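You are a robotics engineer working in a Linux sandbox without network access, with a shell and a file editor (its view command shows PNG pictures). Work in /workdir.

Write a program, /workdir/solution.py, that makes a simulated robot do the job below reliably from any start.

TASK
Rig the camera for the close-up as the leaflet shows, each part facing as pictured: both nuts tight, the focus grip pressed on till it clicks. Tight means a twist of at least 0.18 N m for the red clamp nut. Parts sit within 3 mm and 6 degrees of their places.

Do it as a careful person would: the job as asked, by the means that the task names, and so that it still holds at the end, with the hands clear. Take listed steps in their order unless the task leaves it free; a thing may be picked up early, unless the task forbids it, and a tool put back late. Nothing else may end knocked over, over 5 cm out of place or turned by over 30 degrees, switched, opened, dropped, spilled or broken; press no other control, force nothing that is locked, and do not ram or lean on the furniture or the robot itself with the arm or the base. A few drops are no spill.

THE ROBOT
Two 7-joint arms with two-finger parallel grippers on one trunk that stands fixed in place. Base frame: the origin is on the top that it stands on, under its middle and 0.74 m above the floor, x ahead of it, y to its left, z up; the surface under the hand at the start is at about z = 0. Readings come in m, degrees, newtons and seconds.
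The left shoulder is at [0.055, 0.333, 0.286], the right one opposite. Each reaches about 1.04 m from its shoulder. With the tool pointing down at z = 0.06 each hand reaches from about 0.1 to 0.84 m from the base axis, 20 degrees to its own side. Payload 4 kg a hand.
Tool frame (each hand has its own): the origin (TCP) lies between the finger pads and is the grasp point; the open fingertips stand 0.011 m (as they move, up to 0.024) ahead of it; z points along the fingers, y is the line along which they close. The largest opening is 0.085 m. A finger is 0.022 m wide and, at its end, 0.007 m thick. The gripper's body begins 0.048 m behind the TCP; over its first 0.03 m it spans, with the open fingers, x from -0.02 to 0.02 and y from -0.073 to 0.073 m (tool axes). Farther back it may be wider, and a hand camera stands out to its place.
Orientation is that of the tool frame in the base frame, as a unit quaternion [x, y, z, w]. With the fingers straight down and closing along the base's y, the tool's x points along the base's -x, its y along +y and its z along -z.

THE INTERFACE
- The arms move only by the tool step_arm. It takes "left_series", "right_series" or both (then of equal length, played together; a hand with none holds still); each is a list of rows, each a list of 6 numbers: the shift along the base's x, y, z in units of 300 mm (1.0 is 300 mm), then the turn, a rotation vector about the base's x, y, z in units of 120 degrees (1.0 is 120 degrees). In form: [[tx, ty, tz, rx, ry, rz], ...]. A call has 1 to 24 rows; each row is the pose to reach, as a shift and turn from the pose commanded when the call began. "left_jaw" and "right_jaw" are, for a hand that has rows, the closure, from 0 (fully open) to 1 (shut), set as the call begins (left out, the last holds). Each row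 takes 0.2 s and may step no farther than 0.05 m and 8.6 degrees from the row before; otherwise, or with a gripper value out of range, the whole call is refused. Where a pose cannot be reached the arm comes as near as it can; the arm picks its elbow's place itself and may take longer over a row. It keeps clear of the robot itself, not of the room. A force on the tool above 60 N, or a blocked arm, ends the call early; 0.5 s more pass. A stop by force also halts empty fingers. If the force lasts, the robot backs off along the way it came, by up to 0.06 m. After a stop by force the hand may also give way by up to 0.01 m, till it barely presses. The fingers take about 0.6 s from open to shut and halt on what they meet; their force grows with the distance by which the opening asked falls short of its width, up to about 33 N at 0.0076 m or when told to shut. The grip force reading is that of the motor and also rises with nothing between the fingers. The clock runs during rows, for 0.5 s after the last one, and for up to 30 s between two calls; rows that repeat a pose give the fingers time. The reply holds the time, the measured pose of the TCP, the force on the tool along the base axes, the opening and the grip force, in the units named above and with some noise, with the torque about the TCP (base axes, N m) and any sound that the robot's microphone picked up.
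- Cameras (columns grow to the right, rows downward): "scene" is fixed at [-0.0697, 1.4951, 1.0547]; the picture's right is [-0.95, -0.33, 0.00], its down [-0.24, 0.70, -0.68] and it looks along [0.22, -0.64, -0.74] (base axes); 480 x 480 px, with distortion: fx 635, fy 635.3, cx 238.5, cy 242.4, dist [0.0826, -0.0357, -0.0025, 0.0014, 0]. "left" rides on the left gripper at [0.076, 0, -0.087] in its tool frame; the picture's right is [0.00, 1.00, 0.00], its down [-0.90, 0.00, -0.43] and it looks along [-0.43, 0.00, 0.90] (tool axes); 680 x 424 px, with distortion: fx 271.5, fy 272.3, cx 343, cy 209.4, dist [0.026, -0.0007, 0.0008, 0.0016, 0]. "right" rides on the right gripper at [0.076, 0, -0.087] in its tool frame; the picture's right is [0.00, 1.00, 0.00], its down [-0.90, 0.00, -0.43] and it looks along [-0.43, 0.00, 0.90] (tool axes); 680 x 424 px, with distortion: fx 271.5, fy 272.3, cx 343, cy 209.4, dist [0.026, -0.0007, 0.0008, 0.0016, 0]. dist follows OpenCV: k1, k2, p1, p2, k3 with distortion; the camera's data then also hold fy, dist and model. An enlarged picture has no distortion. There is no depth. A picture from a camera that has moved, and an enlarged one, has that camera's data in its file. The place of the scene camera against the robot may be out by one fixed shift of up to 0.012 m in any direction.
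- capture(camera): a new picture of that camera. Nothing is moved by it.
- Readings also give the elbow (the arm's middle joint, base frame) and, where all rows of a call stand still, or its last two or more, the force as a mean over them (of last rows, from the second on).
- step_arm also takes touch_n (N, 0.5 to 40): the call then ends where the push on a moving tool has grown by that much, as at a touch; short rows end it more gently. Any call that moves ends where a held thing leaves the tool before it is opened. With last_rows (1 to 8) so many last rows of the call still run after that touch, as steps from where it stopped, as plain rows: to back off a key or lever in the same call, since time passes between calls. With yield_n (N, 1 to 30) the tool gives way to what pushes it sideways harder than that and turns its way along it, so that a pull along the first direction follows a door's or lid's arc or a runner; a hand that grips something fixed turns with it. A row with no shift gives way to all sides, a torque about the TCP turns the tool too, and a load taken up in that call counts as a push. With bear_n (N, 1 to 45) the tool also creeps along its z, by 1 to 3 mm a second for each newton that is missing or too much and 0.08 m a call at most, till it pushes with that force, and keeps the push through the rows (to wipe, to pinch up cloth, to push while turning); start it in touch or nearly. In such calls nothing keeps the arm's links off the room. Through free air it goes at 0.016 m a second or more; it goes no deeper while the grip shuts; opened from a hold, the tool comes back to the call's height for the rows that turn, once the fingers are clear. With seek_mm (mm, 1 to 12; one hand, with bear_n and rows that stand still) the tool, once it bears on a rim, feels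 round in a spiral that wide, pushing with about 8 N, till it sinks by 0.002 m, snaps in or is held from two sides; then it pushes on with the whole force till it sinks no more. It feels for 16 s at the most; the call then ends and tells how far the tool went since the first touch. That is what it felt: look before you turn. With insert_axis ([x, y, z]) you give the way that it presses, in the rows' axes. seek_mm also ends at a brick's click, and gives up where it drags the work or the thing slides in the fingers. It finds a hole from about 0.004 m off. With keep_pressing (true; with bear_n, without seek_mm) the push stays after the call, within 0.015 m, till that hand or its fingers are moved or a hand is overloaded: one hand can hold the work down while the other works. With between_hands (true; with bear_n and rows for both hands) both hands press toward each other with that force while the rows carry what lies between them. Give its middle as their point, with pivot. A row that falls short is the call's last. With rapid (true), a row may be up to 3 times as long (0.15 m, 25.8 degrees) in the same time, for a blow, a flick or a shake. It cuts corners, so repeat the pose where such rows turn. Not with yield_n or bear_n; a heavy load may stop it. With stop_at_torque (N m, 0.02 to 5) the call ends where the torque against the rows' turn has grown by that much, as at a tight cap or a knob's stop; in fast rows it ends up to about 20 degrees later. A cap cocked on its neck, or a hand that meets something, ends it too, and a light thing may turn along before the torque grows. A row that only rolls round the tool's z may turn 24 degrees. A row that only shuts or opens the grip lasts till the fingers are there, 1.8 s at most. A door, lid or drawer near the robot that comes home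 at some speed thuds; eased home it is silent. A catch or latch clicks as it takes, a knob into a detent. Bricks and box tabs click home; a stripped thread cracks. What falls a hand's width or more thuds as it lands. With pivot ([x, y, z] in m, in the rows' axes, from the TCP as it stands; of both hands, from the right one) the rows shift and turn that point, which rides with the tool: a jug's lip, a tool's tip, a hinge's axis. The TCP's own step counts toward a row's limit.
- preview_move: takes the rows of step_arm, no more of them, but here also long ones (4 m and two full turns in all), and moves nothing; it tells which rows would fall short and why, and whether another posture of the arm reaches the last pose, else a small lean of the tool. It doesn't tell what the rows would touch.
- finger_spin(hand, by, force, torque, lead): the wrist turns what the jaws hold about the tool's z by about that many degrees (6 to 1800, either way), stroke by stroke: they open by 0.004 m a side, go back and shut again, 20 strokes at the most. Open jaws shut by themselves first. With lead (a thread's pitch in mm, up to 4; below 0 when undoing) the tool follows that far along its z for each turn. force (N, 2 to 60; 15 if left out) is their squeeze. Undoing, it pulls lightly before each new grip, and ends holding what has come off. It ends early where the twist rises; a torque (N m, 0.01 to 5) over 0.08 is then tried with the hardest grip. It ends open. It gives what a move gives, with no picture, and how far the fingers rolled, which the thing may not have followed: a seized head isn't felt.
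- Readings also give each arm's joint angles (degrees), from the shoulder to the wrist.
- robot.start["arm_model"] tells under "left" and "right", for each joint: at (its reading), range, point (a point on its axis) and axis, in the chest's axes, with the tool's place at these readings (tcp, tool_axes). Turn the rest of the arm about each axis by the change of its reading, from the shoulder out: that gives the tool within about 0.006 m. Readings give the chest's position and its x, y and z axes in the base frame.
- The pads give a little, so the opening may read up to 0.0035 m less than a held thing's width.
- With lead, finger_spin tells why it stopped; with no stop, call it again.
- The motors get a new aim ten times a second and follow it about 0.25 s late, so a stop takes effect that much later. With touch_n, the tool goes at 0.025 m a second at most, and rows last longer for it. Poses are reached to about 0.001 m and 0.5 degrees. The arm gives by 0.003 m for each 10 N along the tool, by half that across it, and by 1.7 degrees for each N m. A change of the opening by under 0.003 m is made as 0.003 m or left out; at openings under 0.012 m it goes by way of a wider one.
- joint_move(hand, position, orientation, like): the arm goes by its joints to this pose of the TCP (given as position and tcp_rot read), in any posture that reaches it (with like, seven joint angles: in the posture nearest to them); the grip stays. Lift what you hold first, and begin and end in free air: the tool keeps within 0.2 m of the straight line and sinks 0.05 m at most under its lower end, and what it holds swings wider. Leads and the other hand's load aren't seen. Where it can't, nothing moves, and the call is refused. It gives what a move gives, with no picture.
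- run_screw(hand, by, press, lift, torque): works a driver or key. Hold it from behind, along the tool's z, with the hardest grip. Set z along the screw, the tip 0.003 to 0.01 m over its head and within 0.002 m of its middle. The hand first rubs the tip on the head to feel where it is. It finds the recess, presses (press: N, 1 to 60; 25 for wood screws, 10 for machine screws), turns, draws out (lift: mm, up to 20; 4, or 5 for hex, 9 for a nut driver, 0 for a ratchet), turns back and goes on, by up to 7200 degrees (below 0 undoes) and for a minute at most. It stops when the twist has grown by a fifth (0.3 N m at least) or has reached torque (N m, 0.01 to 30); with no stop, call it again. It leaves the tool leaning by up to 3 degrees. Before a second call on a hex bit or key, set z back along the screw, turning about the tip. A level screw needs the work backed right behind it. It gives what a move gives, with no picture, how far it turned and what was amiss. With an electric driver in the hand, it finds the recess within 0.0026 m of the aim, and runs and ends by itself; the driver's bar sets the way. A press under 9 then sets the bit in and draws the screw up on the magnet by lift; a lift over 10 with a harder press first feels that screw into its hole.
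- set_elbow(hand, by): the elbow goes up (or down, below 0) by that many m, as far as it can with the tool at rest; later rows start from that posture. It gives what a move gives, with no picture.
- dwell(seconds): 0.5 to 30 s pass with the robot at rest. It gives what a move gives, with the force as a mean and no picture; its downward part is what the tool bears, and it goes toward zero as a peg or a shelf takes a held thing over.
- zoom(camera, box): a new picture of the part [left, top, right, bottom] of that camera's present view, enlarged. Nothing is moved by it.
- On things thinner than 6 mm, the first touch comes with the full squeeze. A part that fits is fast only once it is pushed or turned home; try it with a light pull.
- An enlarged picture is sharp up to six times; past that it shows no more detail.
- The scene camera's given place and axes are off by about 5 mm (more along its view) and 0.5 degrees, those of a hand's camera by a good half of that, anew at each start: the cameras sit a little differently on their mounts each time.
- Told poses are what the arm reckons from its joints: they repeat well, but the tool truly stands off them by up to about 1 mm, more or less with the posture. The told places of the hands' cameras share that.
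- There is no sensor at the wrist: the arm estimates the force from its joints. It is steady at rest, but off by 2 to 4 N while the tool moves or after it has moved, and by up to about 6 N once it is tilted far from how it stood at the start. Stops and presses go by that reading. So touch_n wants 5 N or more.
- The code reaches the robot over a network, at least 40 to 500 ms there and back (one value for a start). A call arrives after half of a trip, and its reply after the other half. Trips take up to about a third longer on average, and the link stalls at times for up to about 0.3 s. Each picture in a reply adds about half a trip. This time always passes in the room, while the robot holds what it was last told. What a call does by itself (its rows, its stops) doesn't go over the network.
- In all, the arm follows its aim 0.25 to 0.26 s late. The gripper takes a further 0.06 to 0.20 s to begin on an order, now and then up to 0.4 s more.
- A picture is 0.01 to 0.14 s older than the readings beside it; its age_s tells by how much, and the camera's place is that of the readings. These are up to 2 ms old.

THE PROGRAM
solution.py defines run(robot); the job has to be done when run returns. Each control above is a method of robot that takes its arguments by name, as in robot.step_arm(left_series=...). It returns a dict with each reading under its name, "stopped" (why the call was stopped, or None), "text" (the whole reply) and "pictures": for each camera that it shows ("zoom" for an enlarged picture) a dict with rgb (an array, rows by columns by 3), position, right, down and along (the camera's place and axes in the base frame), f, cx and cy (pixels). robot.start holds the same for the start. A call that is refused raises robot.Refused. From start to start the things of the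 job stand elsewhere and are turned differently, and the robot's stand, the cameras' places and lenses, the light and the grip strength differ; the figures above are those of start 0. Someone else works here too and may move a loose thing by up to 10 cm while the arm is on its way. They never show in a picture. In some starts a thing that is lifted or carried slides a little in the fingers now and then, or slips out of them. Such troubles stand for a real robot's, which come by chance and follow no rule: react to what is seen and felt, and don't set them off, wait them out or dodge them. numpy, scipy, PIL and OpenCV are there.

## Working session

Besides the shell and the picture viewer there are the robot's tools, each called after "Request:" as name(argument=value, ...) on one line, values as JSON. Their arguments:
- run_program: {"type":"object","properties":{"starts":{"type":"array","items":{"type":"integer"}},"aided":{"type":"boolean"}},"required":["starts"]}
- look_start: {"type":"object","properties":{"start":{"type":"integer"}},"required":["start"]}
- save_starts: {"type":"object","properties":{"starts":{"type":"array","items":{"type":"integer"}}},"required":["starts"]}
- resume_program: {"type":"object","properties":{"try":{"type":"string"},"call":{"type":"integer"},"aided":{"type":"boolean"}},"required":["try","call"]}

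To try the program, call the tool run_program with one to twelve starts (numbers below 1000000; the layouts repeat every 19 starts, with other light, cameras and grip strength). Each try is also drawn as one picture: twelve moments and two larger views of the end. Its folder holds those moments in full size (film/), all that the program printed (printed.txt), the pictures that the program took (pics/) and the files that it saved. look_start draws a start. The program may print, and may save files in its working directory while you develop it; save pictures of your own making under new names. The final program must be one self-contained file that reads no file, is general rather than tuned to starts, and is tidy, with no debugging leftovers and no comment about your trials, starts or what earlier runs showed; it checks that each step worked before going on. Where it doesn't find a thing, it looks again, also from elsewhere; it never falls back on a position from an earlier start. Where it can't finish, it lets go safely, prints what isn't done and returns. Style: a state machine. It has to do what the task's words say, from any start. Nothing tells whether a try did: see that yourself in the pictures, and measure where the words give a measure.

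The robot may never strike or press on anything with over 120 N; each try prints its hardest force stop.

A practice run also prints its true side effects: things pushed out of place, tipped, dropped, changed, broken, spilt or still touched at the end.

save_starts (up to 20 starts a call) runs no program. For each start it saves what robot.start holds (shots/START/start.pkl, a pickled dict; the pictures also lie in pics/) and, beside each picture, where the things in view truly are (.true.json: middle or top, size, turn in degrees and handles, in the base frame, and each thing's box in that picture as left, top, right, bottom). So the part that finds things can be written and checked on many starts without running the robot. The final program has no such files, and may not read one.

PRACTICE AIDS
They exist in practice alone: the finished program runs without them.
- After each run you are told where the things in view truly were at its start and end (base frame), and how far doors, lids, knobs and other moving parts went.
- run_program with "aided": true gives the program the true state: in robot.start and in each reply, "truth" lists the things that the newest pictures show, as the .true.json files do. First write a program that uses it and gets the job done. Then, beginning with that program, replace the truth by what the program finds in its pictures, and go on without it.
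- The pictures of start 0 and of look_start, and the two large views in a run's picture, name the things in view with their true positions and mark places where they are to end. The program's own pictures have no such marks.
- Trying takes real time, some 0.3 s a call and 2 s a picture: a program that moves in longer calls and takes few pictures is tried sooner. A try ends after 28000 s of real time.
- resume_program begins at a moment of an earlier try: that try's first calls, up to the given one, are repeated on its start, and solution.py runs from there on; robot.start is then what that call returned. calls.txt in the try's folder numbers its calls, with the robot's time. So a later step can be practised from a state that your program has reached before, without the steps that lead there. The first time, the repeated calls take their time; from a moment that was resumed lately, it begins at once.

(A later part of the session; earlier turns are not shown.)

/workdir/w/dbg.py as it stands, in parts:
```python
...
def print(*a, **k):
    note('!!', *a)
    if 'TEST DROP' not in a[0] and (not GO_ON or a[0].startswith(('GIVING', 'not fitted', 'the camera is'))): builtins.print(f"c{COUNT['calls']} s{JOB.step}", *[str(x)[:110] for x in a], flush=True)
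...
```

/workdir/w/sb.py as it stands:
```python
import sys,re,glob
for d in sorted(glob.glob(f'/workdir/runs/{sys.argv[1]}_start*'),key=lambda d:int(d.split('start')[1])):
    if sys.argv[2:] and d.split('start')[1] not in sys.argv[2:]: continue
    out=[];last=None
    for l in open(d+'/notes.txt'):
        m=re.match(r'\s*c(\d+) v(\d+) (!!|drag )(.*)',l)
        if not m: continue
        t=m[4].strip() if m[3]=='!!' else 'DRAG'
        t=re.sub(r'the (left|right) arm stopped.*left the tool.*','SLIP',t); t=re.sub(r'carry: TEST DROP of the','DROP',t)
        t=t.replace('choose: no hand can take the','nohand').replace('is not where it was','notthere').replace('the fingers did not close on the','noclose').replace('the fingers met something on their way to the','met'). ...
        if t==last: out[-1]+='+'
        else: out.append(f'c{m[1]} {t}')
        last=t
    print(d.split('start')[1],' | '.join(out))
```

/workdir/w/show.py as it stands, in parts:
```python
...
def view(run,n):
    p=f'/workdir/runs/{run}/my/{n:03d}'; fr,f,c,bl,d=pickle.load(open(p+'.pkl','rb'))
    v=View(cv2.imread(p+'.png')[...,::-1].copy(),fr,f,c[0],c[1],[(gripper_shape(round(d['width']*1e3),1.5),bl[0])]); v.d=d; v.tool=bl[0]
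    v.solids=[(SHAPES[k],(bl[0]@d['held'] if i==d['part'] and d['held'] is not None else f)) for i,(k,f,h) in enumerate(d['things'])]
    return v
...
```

```bash
cd /workdir; sed -n 261,520p w/src/80_job.py; cat w/dbg.py
```

```text
        self.line(self.seat_tool(self.mouth() + 0.006), 0.005, touch_n=TOUCH)
        view, self.held = self.watch_load(apply(raised(move.goal, self.mouth() / 2), SURROUNDS))
        if move.host:
            view = self.hide_load(view)
            if not self.measure_sled([view], 2.5 * MM):
                raise Setback('the sled is not where it was')
            if move.host.host:
                frame, share = self.refit(move.host, [view], 1.5 * MM, MEASURED)
                note('host', share, difference(move.host.frame, frame) * 1e3)
                move.host.put(frame, move.host.host)
        return self.insert

    def insert(self):
        """Lowers the part into its guides; each new attempt feels for them a little farther aside."""
        arm, mouth = self.arm, self.mouth()
        drop = KINDS[self.part.kind].drop * MM if self.move.host else 0.0
        aside = self.seat_tool(0)[:3, :2] @ FEELERS[self.attempts] * [MM, MM, 0]
        above, entered, seated = (shift(aside) @ self.seat_tool(height)
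                                  for height in (mouth + 0.004, max(mouth - 0.005, drop), drop))
        self.line(above, 0.01)
        force = PIN_TOUCH if self.move.host and self.part.kind in PINNED else TOUCH
        stopped = arm.play(between(above, entered, 0.0015) + between(entered, seated, 0.003), touch_n=force)
        short = arm.tool[2, 3] - seated[2, 3]
        note('inserted', self.attempts, stopped, difference(seated, arm.tool) * 1e3, arm.reading('wrist_force'))
        if not self.is_gripped():
            raise Setback(f'the {self.part.kind} has left the hand')
        if not self.move.host:
            if short > 0.005 and self.move.seat is not self.origins[self.part]:
                self.bench.occupy(self.part.shape, self.move.seat)
                raise Setback(f'the place for the {self.part.kind} is not free')
            return self.release if short < 0.007 else self.retry
        if short > max(mouth - 0.005 - drop, 0.002):
            return self.retry
        if short > 0.004:
            stopped = arm.play(between(arm.aim, seated, 0.002), touch_n=2 * TOUCH)
            note('pushed', stopped, difference(seated, arm.tool) * 1e3)
        return self.settle

    def settle(self):
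        """Makes sure, before letting go, that the part went in and that neither it nor the bar gave way instead."""
        move, corners = self.move, self.part.shape.corners
        on_bar = move.host.kind == 'bar'
        view, held = self.watch_load(*([apply(move.host.frame, move.host.shape.corners)] if on_bar else []))
        rise = (apply(view.tool @ held, corners) - apply(move.goal, corners))[:, 2].max()
        note('settle', rise * 1e3 - KINDS[self.part.kind].drop)
        if rise > (KINDS[self.part.kind].drop + 5.5) * MM and self.setbacks[self.step] < 2:
            return self.retry
        return self.retry if on_bar and self.is_tipped(move.host, self.hide_load(view)) else self.release

    def retry(self):
        """Lifts the part off the rim that it has met."""
        self.attempts += 1
        self.lift(self.mouth() + 0.006)
        if self.attempts == len(FEELERS):
            raise Setback(f'the {self.part.kind} does not go in')
        return self.align

    def lift(self, height):
        aim = self.arm.aim
        self.line(raised(aim, max(self.seat_tool(height)[2, 3] - aim[2, 3], 0.005)), 0.006)

    def release(self):
        """Opens the fingers and backs off."""
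        move = self.move
        self.arm.set_width(move.exit.opening)
        self.held = None
        self.part.put(self.goal() if move.host else move.goal, move.host)
        self.line(raised(self.arm.aim, BACK_OFF, move.exit.way), 0.015)
        return self.verify if move.host else self.choose

    # Fastening

    def tighten(self):
        """Runs the nut down, centring the hand between turns, till the twist has stopped it twice running."""
        self.use(self.move.arm)
        arm, stops, opening = self.arm, 0, 0.042
        tool = raised(self.move.goal @ self.move.grasp.tool, -2.5 * MM)
        self.travel(raised(tool, 0.045), opening)
        self.line(tool, 0.005, touch_n=TOUCH)
        for _ in range(9):
            reply = self.link.call('finger_spin', hand=arm.side, by=120 if stops else 720, torque=NUT_TORQUE, lead=NUT_PITCH)
            arm.forget_aim()
            note('spin', (arm.tool - tool)[:3, 3] * 1e3, reply['text'])
            stops = stops + 1 if 'twist' in (reply['stopped'] or '') else 0
            arm.set_width(opening)
            if stops == 2:
                self.fastenings[self.step] += 1
                self.line(raised(arm.aim, BACK_OFF), 0.015)
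                return self.verify
            self.line(tool_pose(tool[:3, 3], yaw_and_lean(arm.tool)[0]), 0.01)
        raise Setback('the nut does not come tight')

    def press(self):
        """Presses the focus grip on with the shut fingertips till it is heard to snap in."""
        self.use(self.move.arm)
        top = raised(self.goal(), self.part.shape.high[2] + fingertip(0))
        tool = tool_pose(top[:3, 3], yaw_and_lean(self.move.goal @ self.move.grasp.tool)[0])
        self.travel(raised(tool, 0.04), 0.0)
        self.line(raised(tool, 0.012), 0.01, touch_n=TOUCH)
        force = PRESS_FORCE + 4 * bool(self.setbacks[self.step])
        stopped = self.arm.play(between(self.arm.aim, raised(tool, -0.016), 0.0015), touch_n=force)
        note('pressed', stopped, difference(tool, self.arm.tool) * 1e3, self.arm.reading('wrist_force'), self.link.heard)
        self.line(raised(tool, BACK_OFF - 0.02), 0.012, FULL_OPENING / 2)
        if 'snap' not in self.link.heard and 'click' not in self.link.heard:
            raise Setback('the focus grip did not click')
        self.fastenings[self.step] += 1
        return self.verify

    # Checking

    def toward_goal(self, frame):
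        return min(twins(self.part.kind, frame), key=lambda twin: apart(twin, self.goal())[1])

    def is_home(self, frame):
        """Whether the part would be on its seat at this pose; one that is yet to be fastened may stand higher."""
        offset = inverse(self.goal()) @ self.toward_goal(frame)
        if self.part.kind in FASTENED and not self.fastenings[self.step]:
            offset[2, 3] = max(offset[2, 3] - 0.007, min(offset[2, 3], 0))
        angle = apart(offset, np.eye(4))[1] if KINDS[self.part.kind].period else tilt_of(offset)
        return np.linalg.norm(offset[:3, 3]) < 3 * MM and angle < 5

    def measure_fitted(self, views):
        self.measure_sled(views, 3 * MM, self.part)
        return self.appraise(self.part, self.goal(), views)

    def verify(self):
        """Looks whether the part sits on its seat."""
        part = self.part
        views = [self.look_at(part, 0.04)]
        if part.kind in HOSTS or part.kind == 'rod':
            views += self.look_across(part, self.arm.tool, 0.04)
        verdict, frame = self.measure_fitted(views)
        return self.accept(frame) if self.is_home(frame) and verdict.edges > 0.62 and verdict.score > 0.36 else self.examine

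    def examine(self):
        """Looks all round a part that may not be on its seat; if it is not, it will be taken again."""
        part = self.part
        self.use(self.arms[0] if self.arms[0].posture(tool_pose(raised(self.goal(), 0.15)[:3, 3], 180)) else self.arm)
        distance = self.bench.top_of(part) - part.centre[2] + 0.08
        views = self.circle(part.centre, distance, (-110, 0, 110), apply(part.frame, part.shape.corners * 1.3))
        verdict, frame = self.measure_fitted(views)
        if verdict.edges < 0.7:
            sweep = Sweep(views, part.centre - 0.05, part.centre + 0.05, 0.16)
            verdict, frame = self.bench.locate_askew(part.kind, sweep, (verdict, frame), part)
        fastenings = self.fastenings[self.step]
        if verdict.edges < 0.48 or verdict.score < 0.26:
            self.fastenings[self.step] = 0
            self.lose(part.centre, True)
            raise Setback(f'the {part.kind} is not on its seat')
        if self.is_home(frame) or fastenings > 1:
            return self.accept(frame)
        if fastenings:
            return self.fasten()
        part.put(frame, part.host)
        raise Setback(f'the {part.kind} sits askew')

    def fasten(self):
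        return self.tighten if self.part.kind == 'nut' else self.press

    def accept(self, frame):
        """Counts the step as done once its part is fast; gives the next state."""
        part = self.part
        if part.kind in FASTENED and not self.fastenings[self.step]:
            return self.fasten()
        part.put(self.toward_goal(frame) if part.kind in HOSTS else self.goal(), part.host)
        self.fitted[self.step] = part
        self.review_due |= self.is_rigged()
        return self.choose

    def is_rigged(self):
        return len(self.fitted) == len(LEAFLET)

    def review(self):
        """Looks over the rig after a fall and at the end, and opens the step of a part that has left its seat."""
        self.reviews[self.is_rigged()] += 1
        self.review_due = False
        sled = self.bench.sled
        self.use(self.arms[0])
        views = self.circle(sled.centre, self.bench.top_of(sled) + 0.08, (-100, 0, 100))
        if not self.measure_sled(views, 4 * MM):
            self.find_sled()
        for step, part in reversed(self.fitted.items()):
            if part.kind not in FASTENED + ('rod', 'clamp') and len(self.bench.family(part)) == 1:
                self.step, self.part = step, part
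                verdict, frame = self.appraise(part, self.goal(), views)
                if verdict.extent > 0.6 and (verdict.edges < 0.45 or not self.is_home(frame)):
                    del self.fitted[step]
                    self.review_due = True
                    return self.examine
        return self.choose

    # Setbacks and the end

    def recover(self):
        """Gets the hand clear after a setback, and takes up the work again."""
        arm = self.arm
        arm.forget_aim()
        if not self.bench.stands:
            return self.survey
        if self.held is not None and self.is_gripped():
            self.lift(self.mouth() + 0.02)
            if self.setbacks[self.step] % 2 == 0:
                self.rule_out(self.origins[self.part])
            if self.setbacks[self.step] % 2 == 0 or not self.move.host:
                self.move = self.way_back()
            return self.carry
        if self.held is not None and self.move.host and apart(arm.tool, self.seat_tool(0))[0] < self.mouth() + 0.012:
            self.part.put(self.goal(), self.move.host)
            self.held, self.review_due = None, True
            self.line(raised(arm.aim, BACK_OFF), 0.015)
            return self.examine
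        if self.held is not None:
            back = (self.origins[self.part] - arm.tool)[:3, 3] * [1, 1, 0]
            self.lose(arm.tool[:3, 3] + unit(back) * min(np.linalg.norm(back), 0.08), True)
        self.back_off()
        return self.choose

    def back_off(self):
        """Opens the fingers a little and draws the hand back from whatever it is near."""
        arm = self.arm
        if not self.planner.is_free(arm, arm.tool, arm.width, self.obstacles(), 0.014):
            arm.set_width(min(arm.width + 0.012, FULL_OPENING))
            self.line(raised(arm.aim, 0.06, -arm.tool[:3, 2]), 0.015)

    def set_down(self):
        """Leaves the held part where it was taken from or, failing that, on what lies under it."""
        arm = self.arm
        with suppress(Setback):
            self.travel(raised(self.origins[self.part], 0.03) @ inverse(self.held))
        arm.play(between(arm.aim, raised(arm.aim, -arm.aim[2, 3]), 0.004), touch_n=TOUCH)
        self.part.put(arm.tool @ self.held)
        self.held = None

    def finish(self):
        """Leaves the hands empty and clear, and tells what is not done."""
        undone = [LEAFLET[step][0] for step in range(len(LEAFLET)) if step not in self.fitted]
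        print('not fitted: ' + ', '.join(undone) if undone else 'the camera is rigged')
        with suppress(Setback):
            self.arm.forget_aim()
            if self.held is not None and self.is_gripped():
                self.set_down()
            self.held = None
            self.back_off()
            self.park()
        return None


def run(robot):
    Job(robot).run()


# ---- development harness (not part of the final program)
import os, pickle, time, re, traceback, resource, builtins
np.set_printoptions(precision=1, suppress=True, linewidth=200)
JOB = None
START = int(re.findall(r'start(\d+)', os.getcwd())[-1])
COUNT = dict(calls=0, looks=0)
def brief(t): return ' | '.join(l for l in t.split('\n') if not re.match(r'(left_|right_|chest|time_s)', l) and 'joints allow' not in l)
def note(*a):
    def f(v):
        if isinstance(v, Verdict): return f'[e{v.edges:.2f} c{v.colours:.2f} x{v.extent:.1f} s{v.score:.2f}]'
        if isinstance(v, (float, np.floating)): return f'{v:.3f}' if abs(v) > .1 else f'{v:.4f}'
        if isinstance(v, tuple): return '(' + ' '.join(f(x) for x in v) + ')'
        if isinstance(v, str): return brief(v)
        return re.sub(r'\s+', ' ', str(v))
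    with open('notes.txt', 'a') as o: builtins.print(f"  c{COUNT['calls']} v{COUNT['looks']}", *map(f, a), file=o)
def print(*a, **k):
    note('!!', *a)
    if 'TEST DROP' not in a[0] and (not GO_ON or a[0].startswith(('GIVING', 'not fitted', 'the camera is'))): builtins.print(f"c{COUNT['calls']} s{JOB.step}", *[str(x)[:110] for x in a], flush=True)
_call = Link.call
def call(self, name, **k):
    r = _call(self, name, **k); COUNT['calls'] += 1
    with open('log.txt', 'a') as f:
        sd = JOB.arm.side
        f.write(f"{COUNT['calls']} t={self.reply['time_s']} {STATE[0]} {name} { {a: (len(b) if 'series' in a else round(b, 2) if isinstance(b, float) else b) for a, b in k.items()} } p={self.reply[sd+'_position']} F={self.reply[sd+'_wrist_force']} w={self.reply[sd+'_grip_width']} q={self.reply[sd+'_joint angles']} {brief(r['text']) if name != 'zoom' else ''}\n")
    if 'heard' in r['text']: note('HEARD', STATE[0], r['text'])
    return r
Link.call = call
_look = Pilot.look
def look(self, *a, **k):
    v = _look(self, *a, **k); COUNT['looks'] += 1
    os.makedirs('my', exist_ok=True); n = f"my/{COUNT['looks']:03d}"
    cv2.imwrite(n + '.png', v.rgb[..., ::-1])
    th = self.bench.things
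    pickle.dump((v.frame, v.f, v.centre, [v.tool], dict(width=self.arm.width, side=self.arm.side, corr=self.arm.correction, held=self.held,
        part=th.index(self.part) if self.part in th else None, things=[(t.kind, t.frame, th.index(t.host) if t.host in th else None) for t in th],
        stands=[f for _, f in self.bench.stands], fallen=set(self.bench.fallen), state=STATE[0], step=self.step, truth=self.link.reply.get('truth'))), open(n + '.pkl', 'wb'))
    return v
Pilot.look = look
STATE = ['']
def traced(name):
    f = getattr(Job, name)
    def g(self):
        STATE[0] = name
        if name == 'inspect':
            m = self.move
            note(f"== t={self.link.reply['time_s']:.0f} step {self.step} {m.part.kind} {m.arm.side} l{180-tilt_of(m.part.frame@m.grasp.tool):.0f}/{180-tilt_of(m.goal@m.grasp.tool):.0f} tilt {tilt_of(m.part.frame):.0f}/{tilt_of(m.goal):.0f} w{m.grasp.width*1e3:.0f} open {m.entry.opening*1e3:.0f}/{m.exit.opening*1e3:.0f} cost {m.cost:.1f} {'' if m.host else 'STAGE'}")
        return f(self)
    g.__name__ = name
    setattr(Job, name, g)
_carry = Job.carry
def carry(self):
    where = DROPS.get(START, {}).get(self.step)
    if where is not None and self.move.host:
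        del DROPS[START][self.step]
        goal = self.seat_tool(max(self.mouth() + 0.02, self.bench.top_of(self.bench.sled, self.part) + 0.015 - self.move.goal[2, 3] - self.part.shape.low[2]))
        poses = self.planner.route(self.arm, self.arm.aim, goal, self.arm.width, self.obstacles(), self.load())
        n = min(where, len(poses))
        self.follow(poses[:n])
        self.arm.play(poses[n:n + 1] or [self.arm.aim], min(self.arm.width + 0.008, FULL_OPENING))
        self.arm.set_width(0)
        raise Setback('TEST DROP of the ' + self.part.kind)
    return _carry(self)
Job.carry = carry
_finish = Job.finish
def finish(self):
    if GO_ON and self.step is not None and LEAFLET[self.step][0] not in HOSTS and self.held is None:
        print('GIVING UP'); self.fitted[self.step] = Thing('nut', np.eye(4)); self.lost_at = None
        if not self.candidates() and self.bench.missing(LEAFLET[self.step][0]): self.bench.things.append(Thing(LEAFLET[self.step][0], pose(5, 5))); self.fitted[self.step] = self.bench.things[-1]
        return self.recover
    return _finish(self)
Job.finish = finish
for n in ('survey', 'choose', 'search', 'look_round', 'inspect', 'grasp', 'carry', 'align', 'insert', 'settle', 'retry', 'tighten', 'press', 'release', 'verify', 'examine', 'recover', 'review', 'drag', 'finish'):
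    if hasattr(Job, n): traced(n)
_cal = Pilot.calibrate_on
def cal(self, thing, *a):
    _cal(self, thing, *a); note('calibrated', self.arm.side, thing.kind, difference(np.eye(4), self.arm.correction) * 1e3, thing.frame[:3, 3] * 1e3, yaw_of(thing.frame))
Pilot.calibrate_on = cal
def run(robot):
    global JOB
    JOB = Job(robot)
    for s in range(len(LEAFLET)):
        if START in STEPS and s not in STEPS[START]: JOB.fitted[s] = Thing('nut', np.eye(4))
    t = time.process_time()
    try: JOB.run()
    except Exception: note(traceback.format_exc()); builtins.print(traceback.format_exc()[-500:])
    builtins.print('END', JOB.link.reply['time_s'], COUNT, 'cpu', round(time.process_time() - t), 'MB', resource.getrusage(resource.RUSAGE_SELF).ru_maxrss // 1024)
STEPS, DROPS, GO_ON = {}, {}, False
```

```bash
cd /workdir; python3 w/sb.py 025 55 57 59 50 | cut -c1-260; cat w/n.sh w/show.py w/fake.py
```

```text
50 c413 DROP hood | c528 DROP microphone | c644 DROP floodlight | c716 DROP diffuser | c796 the camera is rigged
55 c324 DROP camera | c446 DROP battery | c468 battery notthere+ | c685 DROP floodlight | c707 floodlight notthere++++++++ | c871 not fitted: floodlight, monitor, diffuser
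57 c224 carry: SLIP | c271 grip sits askew+ | c391 DROP cartridge | c404 nohand cartridge | c418 DRAG | c433 nohand cartridge | c442 DRAG | c457 nohand cartridge | c467 DRAG | c475 nohand cartridge | c485 DRAG | c493 nohand cartridge | c502 DRAG | c520 met car
59 c117 DROP clamp | c346 DROP cartridge | c359 nohand cartridge | c368 DRAG | c383 nohand cartridge | c393 DRAG | c408 nohand cartridge | c417 DRAG | c425 nohand cartridge | c434 DRAG | c442 nohand cartridge | c451 DRAG | c459 nohand cartridge | c468 DRAG | c
#!/bin/bash
# usage: n.sh RUN fromcall tocall [grep -v pattern]
awk -v a=$2 -v b=$3 '{c=substr($1,2)+0; if(c>=a&&c<=b)print}' /workdir/runs/$1/notes.txt | sed -E 's/^  //; s/stopped in row ([0-9]+) \((left|right) hand\): the force on the tool changed[^[]*/touch@\1 /; s/stopped: the twist.*/TWIST/; s/\[ /[/g; s/ \]/]/g; s/-0\.([] ])/0\1/g; s/([0-9])\.([] ])/\1\2/g' | grep -Ev "${4:-XXXX}" | cut -c1-170
exec(open('/workdir/w/ld.py').read())
def view(run,n):
    p=f'/workdir/runs/{run}/my/{n:03d}'; fr,f,c,bl,d=pickle.load(open(p+'.pkl','rb'))
    v=View(cv2.imread(p+'.png')[...,::-1].copy(),fr,f,c[0],c[1],[(gripper_shape(round(d['width']*1e3),1.5),bl[0])]); v.d=d; v.tool=bl[0]
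    v.solids=[(SHAPES[k],(bl[0]@d['held'] if i==d['part'] and d['held'] is not None else f)) for i,(k,f,h) in enumerate(d['things'])]
    return v
def overlay(v,sc=1):
    img=cv2.resize(v.rgb,(680*sc,424*sc)) if tuple(v.size)!=(680*sc,424*sc) else v.rgb.copy()
    k=img.shape[1]/v.size[0]
    allS=v.solids+[(gripper_shape(round(v.d['width']*1e3)),v.tool)]
    for i,(sh,fr) in enumerate(allS):
        px=np.linalg.norm(apply(fr,sh.middle)-v.eye)/v.f
        p,_=sh.outline(apply(inverse(fr),v.eye),max(5*px,sh.radius/200)); p=apply(fr,p); p=p[v.inside(v.project(p))]
        p=p[~hidden(v.eye,p,allS[:i]+allS[i+1:])]
        for q in v.project(p):
            x,y=int(round((q[0]+.5)*k-.5)),int(round((q[1]+.5)*k-.5))
            img[y:y+2,x:x+2]=(255,0,255) if i==v.d['part'] else (0,255,255) if i==len(allS)-1 else (0,255,0)
    return img
if __name__=='__main__':
    raw=sys.argv[1]=='-r'; a=sys.argv[1+raw:]; ims=[]
    for x in a:
        if not x.isdigit(): run=x; continue
        v=view(run,int(x)); im=cv2.resize(v.rgb,(680,424)) if raw else overlay(v)
        cv2.putText(im,f"{run[:3]}/{run[9:]} v{x} {v.d['state']}",(4,14),0,.5,(255,255,0)); ims.append(im)
    save('/workdir/w/a.png',grid(ims,2 if len(ims)<5 else 3))
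exec(open('/workdir/w/t_plan.py').read().split("for s in map(int")[0])
exec(open('/workdir/w/show.py').read().split("if __name__")[0].split('\n',1)[1])
LOG=[]
def note(*a): LOG.append(a)
def fv(v): return f'e{v.edges:.2f} c{v.colours:.2f} x{v.extent:.1f} s{v.score:.2f}'
def job(run,n):
    """A Job as it stood at view n of a run."""
    v=view(run,n); s=int(run.split('start')[1])%19
    j=Job(Rob(s)); b0=bench(s); b=j.bench
    b.cells,b.bare,b.clutter=b0.cells,b0.bare,b0.clutter
    T=[Thing(k,f) for k,f,h in v.d['things']]
    for _ in range(4):
        for t,(k,f,h) in zip(T,v.d['things']):
            if h is not None: t.put(f,T[h])
    b.things=T; b.stands=[(SHAPES['leaflet stand'],f) for f in v.d['stands']]; b.fallen=set(v.d.get('fallen',()))
    j.part=T[v.d['part']] if v.d['part'] is not None else None; j.held=v.d['held']; j.step=v.d['step']
    j.planner.rests={a:j.rest_pose(a) for a in j.arms}
    for a in j.arms: setpose(a,j.planner.rests[a])
    j.arm=j.arms[v.d['side']=='right']; setpose(j.arm,v.tool); j.link.reply[j.arm.side+'_grip_width']=v.d['width']; j.v=v
    return j
def views(run,*ns):
    out=[view(run,n) for n in ns]
    for v in out: v.blockers+=Bench([(.06,.33),(.06,-.33)]).robot
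    return out
```

```bash
cd /workdir; w/n.sh 025_start55 440 480; echo; w/n.sh 025_start55 680 760
```

```text
c441 v136 gripped None 0.0368 43.700 [-0.1 -0.3 0.2 -1.4 -1.6 0.9]
c442 v137 in hand [e0.98 c1.00 x1.0 s0.89] [-1.5 -0.2 -0.1] [0.1 -0.8 -0.2]
c445 v137 HEARD carry heard: thud
c446 v137 !! carry: TEST DROP of the battery
c452 v140 looked round [] [('battery', array([393.5, 404.3, 10.5]), 89.9997267049062)]
c459 v143 sled 0.696 [-0.3 1.2 -0.1 2.7 0 4.2]
c459 v143 appraise [e0.72 c1.00 x1.9 s0.68] [0.1 0 0.7] [e0.72 c0.99 x2.0 s0.68] [1.6 0.5 1.4] 2.962
c459 v143 appraise [e0.79 c0.81 x2.6 s0.66] [0 0.1 -0.9] [e0.79 c0.81 x2.6 s0.66] [0 0.2 -1.1] 0.707
c459 v143 == t=1286 step 10 battery left l60/30 tilt 90/0 w37 open 55/55 cost 6.9 STAGE
c468 v145 chamfers 0.237 0.207
c468 v145 inspect [e0.78 c0.59 x2.0 s0.53] [e0.61 c0.30 x1.0 s0.28] (0.0005 0.217) [414.7 390.6 10.7]
c468 v145 !! inspect: the battery is not where it was
c476 v148 looked round [] [('battery', array([393.4, 403.9, 11]), 91.60862590212369)]
c476 v148 == t=1340 step 10 battery left l12/15 tilt 92/90 w50 open 68/68 cost 4.2 STAGE

c681 v219 gripped None 0.0540 43.900 [-0.2 0 0.1 -0.1 -0.1 6.2]
c682 v220 in hand [e0.96 c0.98 x1.0 s0.85] [0 0.1 -0.1] [0 -0.3 0.1]
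c685 v220 !! carry: TEST DROP of the floodlight
c691 v223 looked round [] [('floodlight', array([544.4, -226.3, 23]), 0.0006684753238999319)]
c702 v226 sled 0.691 [0.5 -0.1 -0.4 -0.8 0.6 1.2]
c702 v226 appraise [e0.52 c0.85 x3.0 s0.45] [0 0 0.2] [e0.54 c0.85 x3.0 s0.46] [-0.2 -0.1 0.7] 1.287
c702 v226 appraise [e0.80 c0.34 x1.2 s0.40] [0 0 -0.5] [e0.42 c0.48 x2.0 s0.25] [1.5 -0.9 31.3] 1.833
c702 v226 appraise [e0.84 c0.73 x1.2 s0.63] [0 0.1 -0.3] [e0.76 c0.74 x1.8 s0.59] [1.9 -0.5 10.9] 2.241
c702 v226 appraise [e0.93 c0.96 x1.3 s0.84] [0 -0.1 0] [e0.94 c0.96 x1.3 s0.84] [-0.2 0.1 0.3] 0.629
c702 v226 appraise [e0.42 c0.75 x0.6 s0.30] [-0.2 -0.1 -0.1] [e0.46 c0.58 x0.8 s0.29] [0 -1.5 10.1] 4.843
c702 v226 appraise [e0.83 c0.84 x2.2 s0.70] [0 0 -0.2] [e0.81 c0.84 x2.2 s0.69] [-0.2 -0.2 0.2] 0.986
c702 v226 == t=1871 step 16 floodlight left l12/12 tilt 0/0 w54 open 72/62 cost 0.2 
c707 v228 inspect [e0.88 c0.20 x2.0 s0.36] [e0.93 c0.27 x1.0 s0.41] (0.0005 0.0946) [548.4 -227.3 -0.1]
c707 v228 !! inspect: the floodlight is not where it was
c713 v231 looked round [] [('floodlight', array([544.4, -225.8, 23]), 0.0011648486016221362)]
c713 v231 == t=1921 step 16 floodlight left l12/12 tilt 0/0 w54 open 72/62 cost 0.2 
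c718 v233 inspect [e0.86 c0.17 x2.0 s0.35] [e0.92 c0.20 x1.0 s0.37] (0.0002 0.189) [548.6 -227.3 -0.2]
c718 v233 !! inspect: the floodlight is not where it was
c724 v236 looked round [] [('floodlight', array([544.4, -225.7, 23]), 179.9998066433582)]
c727 v236 == t=2034 step 16 floodlight right l30/60 tilt 180/90 w54 open 72/72 cost 8.0 STAGE
c731 v238 inspect [e0.94 c0.58 x2.0 s0.64] [e0.94 c0.98 x1.0 s0.84] (0.0466 179.979) [548.4 -227.8 0.2]
c733 v238 == t=2071 step 16 floodlight left l12/12 tilt 0/0 w54 open 72/62 cost 0.2 
c739 v240 inspect [e0.85 c0.18 x2.0 s0.35] [e0.91 c0.23 x1.0 s0.38] (0.0005 0.201) [548.2 -227.5 0]
c739 v240 !! inspect: the floodlight is not where it was
c745 v243 looked round [] [('floodlight', array([544.1, -226 , 23]), 179.99960564713757)]
c748 v243 == t=2164 step 16 floodlight right l30/60 tilt 180/90 w54 open 72/72 cost 8.0 STAGE
c752 v245 inspect [e0.94 c0.60 x2.0 s0.65] [e0.94 c0.97 x1.0 s0.84] (0.0465 179.950) [548.6 -227.7 0.4]
c754 v245 == t=2200 step 16 floodlight left l12/12 tilt 0/0 w54 open 72/62 cost 0.2 
c760 v247 inspect [e0.86 c0.21 x2.0 s0.36] [e0.92 c0.30 x1.0 s0.42] (0.0004 0.145) [548.3 -227.6 0.3]
c760 v247 !! inspect: the floodlight is not where it was
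```

```bash
cd /workdir; python3 w/show.py -r 025_start55 144 145 227 228 237 238
```

```text
(no output)
```

View /workdir/w/a.png

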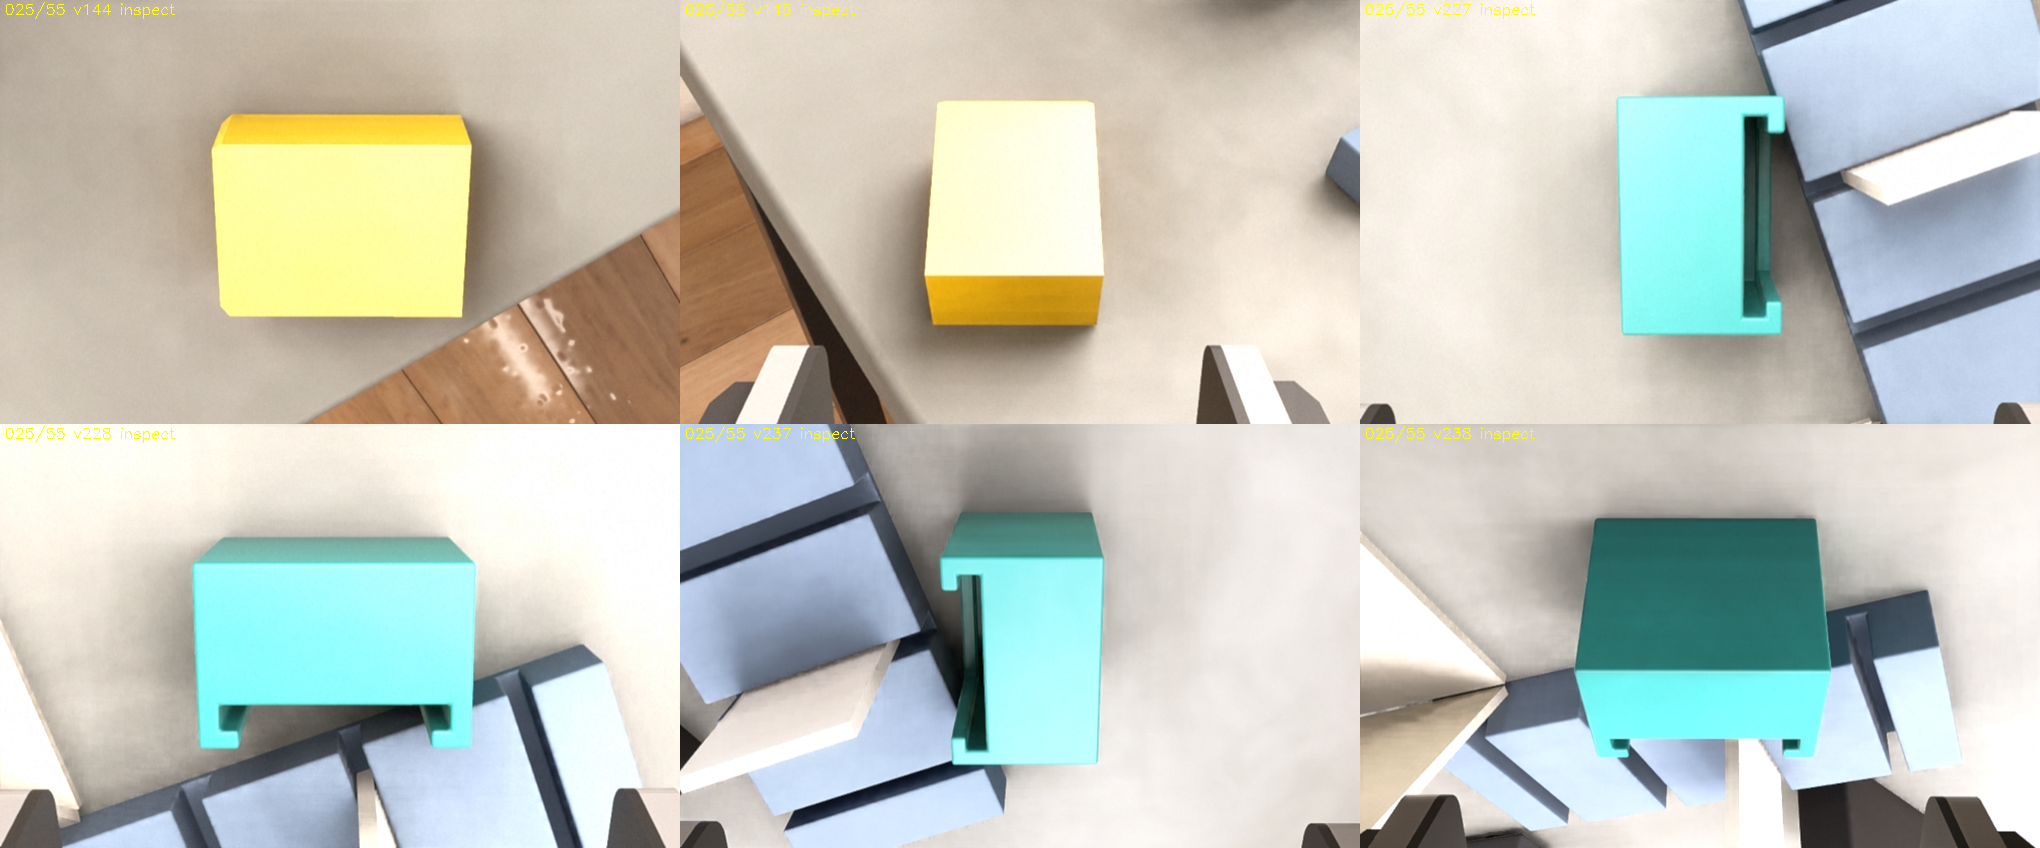

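```bash
cd /workdir; cat > /tmp/t.py <<'E'
exec(open('/workdir/w/fake.py').read())
for n,pts in ((145,[(335,190),(335,300)]),(144,[(340,230),(340,130)]),(227,[(320,200)]),(228,[(335,210),(335,125)]),(238,[(340,170),(340,275)])):
    v=view('025_start55',n); k=v.size[0]/680
    for x,y in pts:
        c=v.rgb[int(y*k),int(x*k)]; r=(c/v.grey).astype(np.float32)
        print(n,c,v.grey,cv2.cvtColor(r[None,None],cv2.COLOR_RGB2HSV)[0,0].round(2),cv2.cvtColor((c/255).astype(np.float32)[None,None],cv2.COLOR_RGB2HSV)[0,0].round(2))
E
python3 /tmp/t.py
```

```text
145 [253 254 225] [223. 211. 197.] [126.59   0.06   1.2 ] [62.07  0.11  1.  ]
145 [204 149  16] [223. 211. 197.] [44.98  0.91  0.91] [42.45  0.92  0.8 ]
144 [255 255 162] [200. 186. 169.] [73.96  0.3   1.37] [60.    0.36  1.  ]
144 [254 216  55] [200. 186. 169.] [53.09  0.74  1.27] [48.54  0.78  1.  ]
227 [152 252 251] [190.5 207.5 232.5] [160.57   0.34   1.21] [179.4    0.4    0.99]
228 [150 254 255] [201.  218.5 234.5] [169.18   0.36   1.16] [180.57   0.41   1.  ]
228 [126 185 174] [201.  218.5 234.5] [151.43   0.26   0.85] [168.81   0.32   0.73]
238 [ 40 108 104] [225.  240.5 241. ] [176.12   0.6    0.45] [176.47   0.63   0.42]
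238 [120 255 255] [225.  240.5 241. ] [179.75   0.5    1.06] [180.     0.53   1.  ]
```

```bash
cd /workdir; python3 w/sb.py 025 57 59 | cut -c260-1200; w/n.sh 025_start57 380 420 'appraise|sled'; echo ...; w/n.sh 025_start57 505 680 'appraise|sled|load|host|settle'
```

```text
rtridge+++ | c544 GIVING UP | c558 DROP battery | c616 orange notthere+++++++++ | c808 GIVING UP | c819 DROP green | c908 DROP floodlight | c947 SLIP | c968 carry: SLIP | c1052 the camera is rigged
c476 nohand cartridge | c486 DRAG | c494 nohand cartridge | c503 DRAG | c511 nohand cartridge | c511 GIVING UP | c603 DROP orange | c711 DROP floodlight | c742 left arm stopped: its pose is out of reach++++++++ | c766 not fitted: floodlight, monitor, diffuser
c380 v128 == t=1008 step 9 cartridge left l0/0 tilt 0/0 w4 open 22/12 cost 0.0 
c384 v130 inspect [e0.93 c0.89 x1.8 s0.81] [e0.94 c1.00 x1.0 s0.85] (0.0007 2.651) [484.9 339.7 4.2]
c387 v130 gripped None 0.0040 23.200 [0 0.5 -0.2 -6 0 2.4]
c388 v131 in hand [e0.92 c0.87 x0.6 s0.73] [-1 -0.2 0] [0 -0.2 0]
c391 v131 !! carry: TEST DROP of the cartridge
c397 v134 looked round [] [('cartridge', array([493.1, 339.4, 26.5]), 111.88532611641195)]
c404 v137 !! choose: no hand can take the cartridge
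c411 v140 looked round [] [('cartridge', array([489.8, 340.1, 23]), 19.4901887740264)]
c411 v140 == t=1086 step 9 cartridge left l10/12 tilt 19/0 w4 open 22/12 cost 0.7 
c416 v142 chamfers 0.0214 0.0227
c416 v142 inspect [e0.83 c0.74 x1.2 s0.63] [e0.89 c0.76 x0.8 s0.66] (0.0169 17.112) [484.4 340.5 -6.6]
c418 v142 drag left [483.9 339.5 52.5] [-40 0 0] 0.0000 it touched something [0.5 -0.1 11.4] [-0.3, -0.1, 2.3]
c419 v142 dragged None [-39.9 0.4 11] [0.1, 1.5, -0.3]
...
c510 v175 looked round [] [('cartridge', array([417.2, 345.1, 12]), 89.96137662291173)]
c510 v175 == t=1409 step 9 cartridge left l45/45 tilt 90/90 w36 open 41/54 cost 15.3 STAGE
c514 v177 chamfers 0.148 1.086
c514 v177 inspect [e0.93 c0.93 x2.0 s0.84] [e0.96 c0.96 x1.0 s0.84] (0.0361 179.982) [435.3 344.9 12.7]
c514 v177 == t=1429 step 9 cartridge left l45/45 tilt 90/90 w36 open 41/54 cost 15.3 STAGE
c518 v179 chamfers 1.135 0.139
c518 v179 inspect [e0.94 c0.94 x2.0 s0.86] [e0.96 c0.97 x1.0 s0.85] (0.0004 0.129) [435.6 345.1 13]
c520 v179 !! grasp: the fingers met something on their way to the cartridge
c522 v179 == t=1456 step 9 cartridge left l45/45 tilt 90/90 w36 open 44/54 cost 13.9 STAGE
c526 v181 chamfers 1.040 0.219
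c526 v181 inspect [e0.95 c0.95 x2.0 s0.87] [e0.96 c0.98 x1.0 s0.86] (0.0003 0.145) [435.8 345.3 12.8]
c528 v181 !! grasp: the fingers met something on their way to the cartridge
c530 v181 == t=1478 step 9 cartridge left l60/30 tilt 90/90 w36 open 44/54 cost 14.0 STAGE
c534 v183 chamfers 0.893 0.328
c534 v183 inspect [e0.87 c0.95 x2.0 s0.80] [e0.97 c0.99 x1.0 s0.87] (0.0003 0.0665) [435.5 345.1 12.8]
c536 v183 !! grasp: the fingers met something on their way to the cartridge
c538 v183 == t=1504 step 9 cartridge left l30/60 tilt 90/90 w36 open 41/54 cost 15.3 STAGE
c542 v185 chamfers 0.981 0.260
c542 v185 inspect [e0.89 c0.95 x2.0 s0.81] [e0.96 c0.98 x1.0 s0.86] (0.0003 0.0587) [435.7 345 12.9]
c544 v185 !! grasp: the fingers met something on their way to the cartridge
c544 v185 !! GIVING UP
c546 v185 == t=1527 step 10 battery left l0/0 tilt 0/0 w37 open 55/45 cost 0.0 
c551 v187 inspect [e0.86 c1.00 x2.0 s0.81] [e0.83 c0.99 x1.0 s0.75] (0.0003 3.176) [165 1007.4 0.3]
c554 v187 gripped None 0.0367 26.800 [0.2 -0.1 -0.1 -0.9 -3.9 -4.1]
c555 v188 in hand [e0.96 c1.00 x1.0 s0.87] [-1.5 -0.2 -0.1] [0 -0.8 -0.1]
c558 v188 !! carry: TEST DROP of the battery
c564 v191 looked round [] [('battery', array([135.7, 956.6, 25]), 0.0009206534616096696)]
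c564 v191 == t=1557 step 10 battery left l0/0 tilt 0/0 w37 open 55/45 cost 0.0 
c568 v193 chamfers 0.0383 0.0461
c568 v193 inspect [e0.98 c1.00 x2.0 s0.93] [e0.98 c1.00 x1.0 s0.90] (0.0009 179.388) [135.5 956.6 0.9]
c568 v193 == t=1573 step 10 battery left l1/0 tilt 1/0 w37 open 55/45 cost 0.0 
c572 v195 chamfers 0.0520 0.0049
c572 v195 inspect [e0.95 c1.00 x2.0 s0.90] [e0.99 c1.00 x1.0 s0.90] (0.0009 1.242) [136.4 956.6 1.1]
c575 v195 gripped None 0.0367 26.700 [-0.5 0.3 0 -4.7 0.4 2.5]
c576 v196 in hand [e0.99 c1.00 x1.0 s0.90] [-0.8 -0.1 0.1] [0 -0.3 0.1]
c585 v199 inserted 0 None [0 0.4 1.4 -0.7 -1.3 3.4] [-0.4, -2.2, 2.3]
c589 v201 == t=1611 step 11 hood left l12/12 tilt 0/0 w48 open 66/56 cost 0.2 
c593 v203 inspect [e0.95 c0.99 x2.0 s0.90] [e0.96 c0.99 x1.0 s0.87] (0.0005 0.481) [414 985.1 0.4]
c596 v203 gripped None 0.0480 27.200 [0.3 0.3 -0.5 -0.9 0.8 1.2]
c597 v204 in hand [e0.98 c0.90 x1.0 s0.83] [-0.3 -0.2 -0.7] [0 0.1 -0.2]
c606 v207 inserted 0 None [-0.3 -0.1 0.9 1.2 -0.8 0.6] [-0.9, 2.9, 0.8]
c612 v210 == t=1650 step 12 orange left l0/0 tilt 0/0 w6 open 24/14 cost 0.0 
c616 v212 inspect [e0.27 c0.67 x1.9 s0.20] [e0.34 c0.89 x0.9 s0.28] (0.0237 3.753) [483.1 484 4]
c616 v212 !! inspect: the orange is not where it was
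c623 v215 looked round [] [('orange', array([481.4, 484.7, 46.5]), 0.0044996416217343)]
c623 v215 == t=1671 step 12 orange left l0/0 tilt 0/0 w6 open 24/14 cost 0.0 
c627 v217 inspect [e0.44 c0.60 x2.0 s0.30] [e0.52 c0.64 x1.0 s0.36] (0.0019 0.222) [483.3 484.3 4.1]
c627 v217 !! inspect: the orange is not where it was
c633 v220 looked round ['orange'] []
c651 v229 searched []
c651 v229 == t=1750 step 12 orange left l0/0 tilt 0/0 w6 open 24/14 cost 0.0 
c655 v231 inspect [e0.40 c0.72 x2.0 s0.31] [e0.48 c0.91 x1.0 s0.41] (0.0051 0.523) [483.2 484.4 4.1]
c655 v231 !! inspect: the orange is not where it was
c661 v234 looked round ['orange'] []
c680 v243 searched []
c680 v243 == t=1804 step 12 orange left l0/0 tilt 0/0 w6 open 24/14 cost 0.0 
```

```bash
cd /workdir; python3 w/show.py 025_start57 141 142 179 216 217 230
```

```text
(no output)
```

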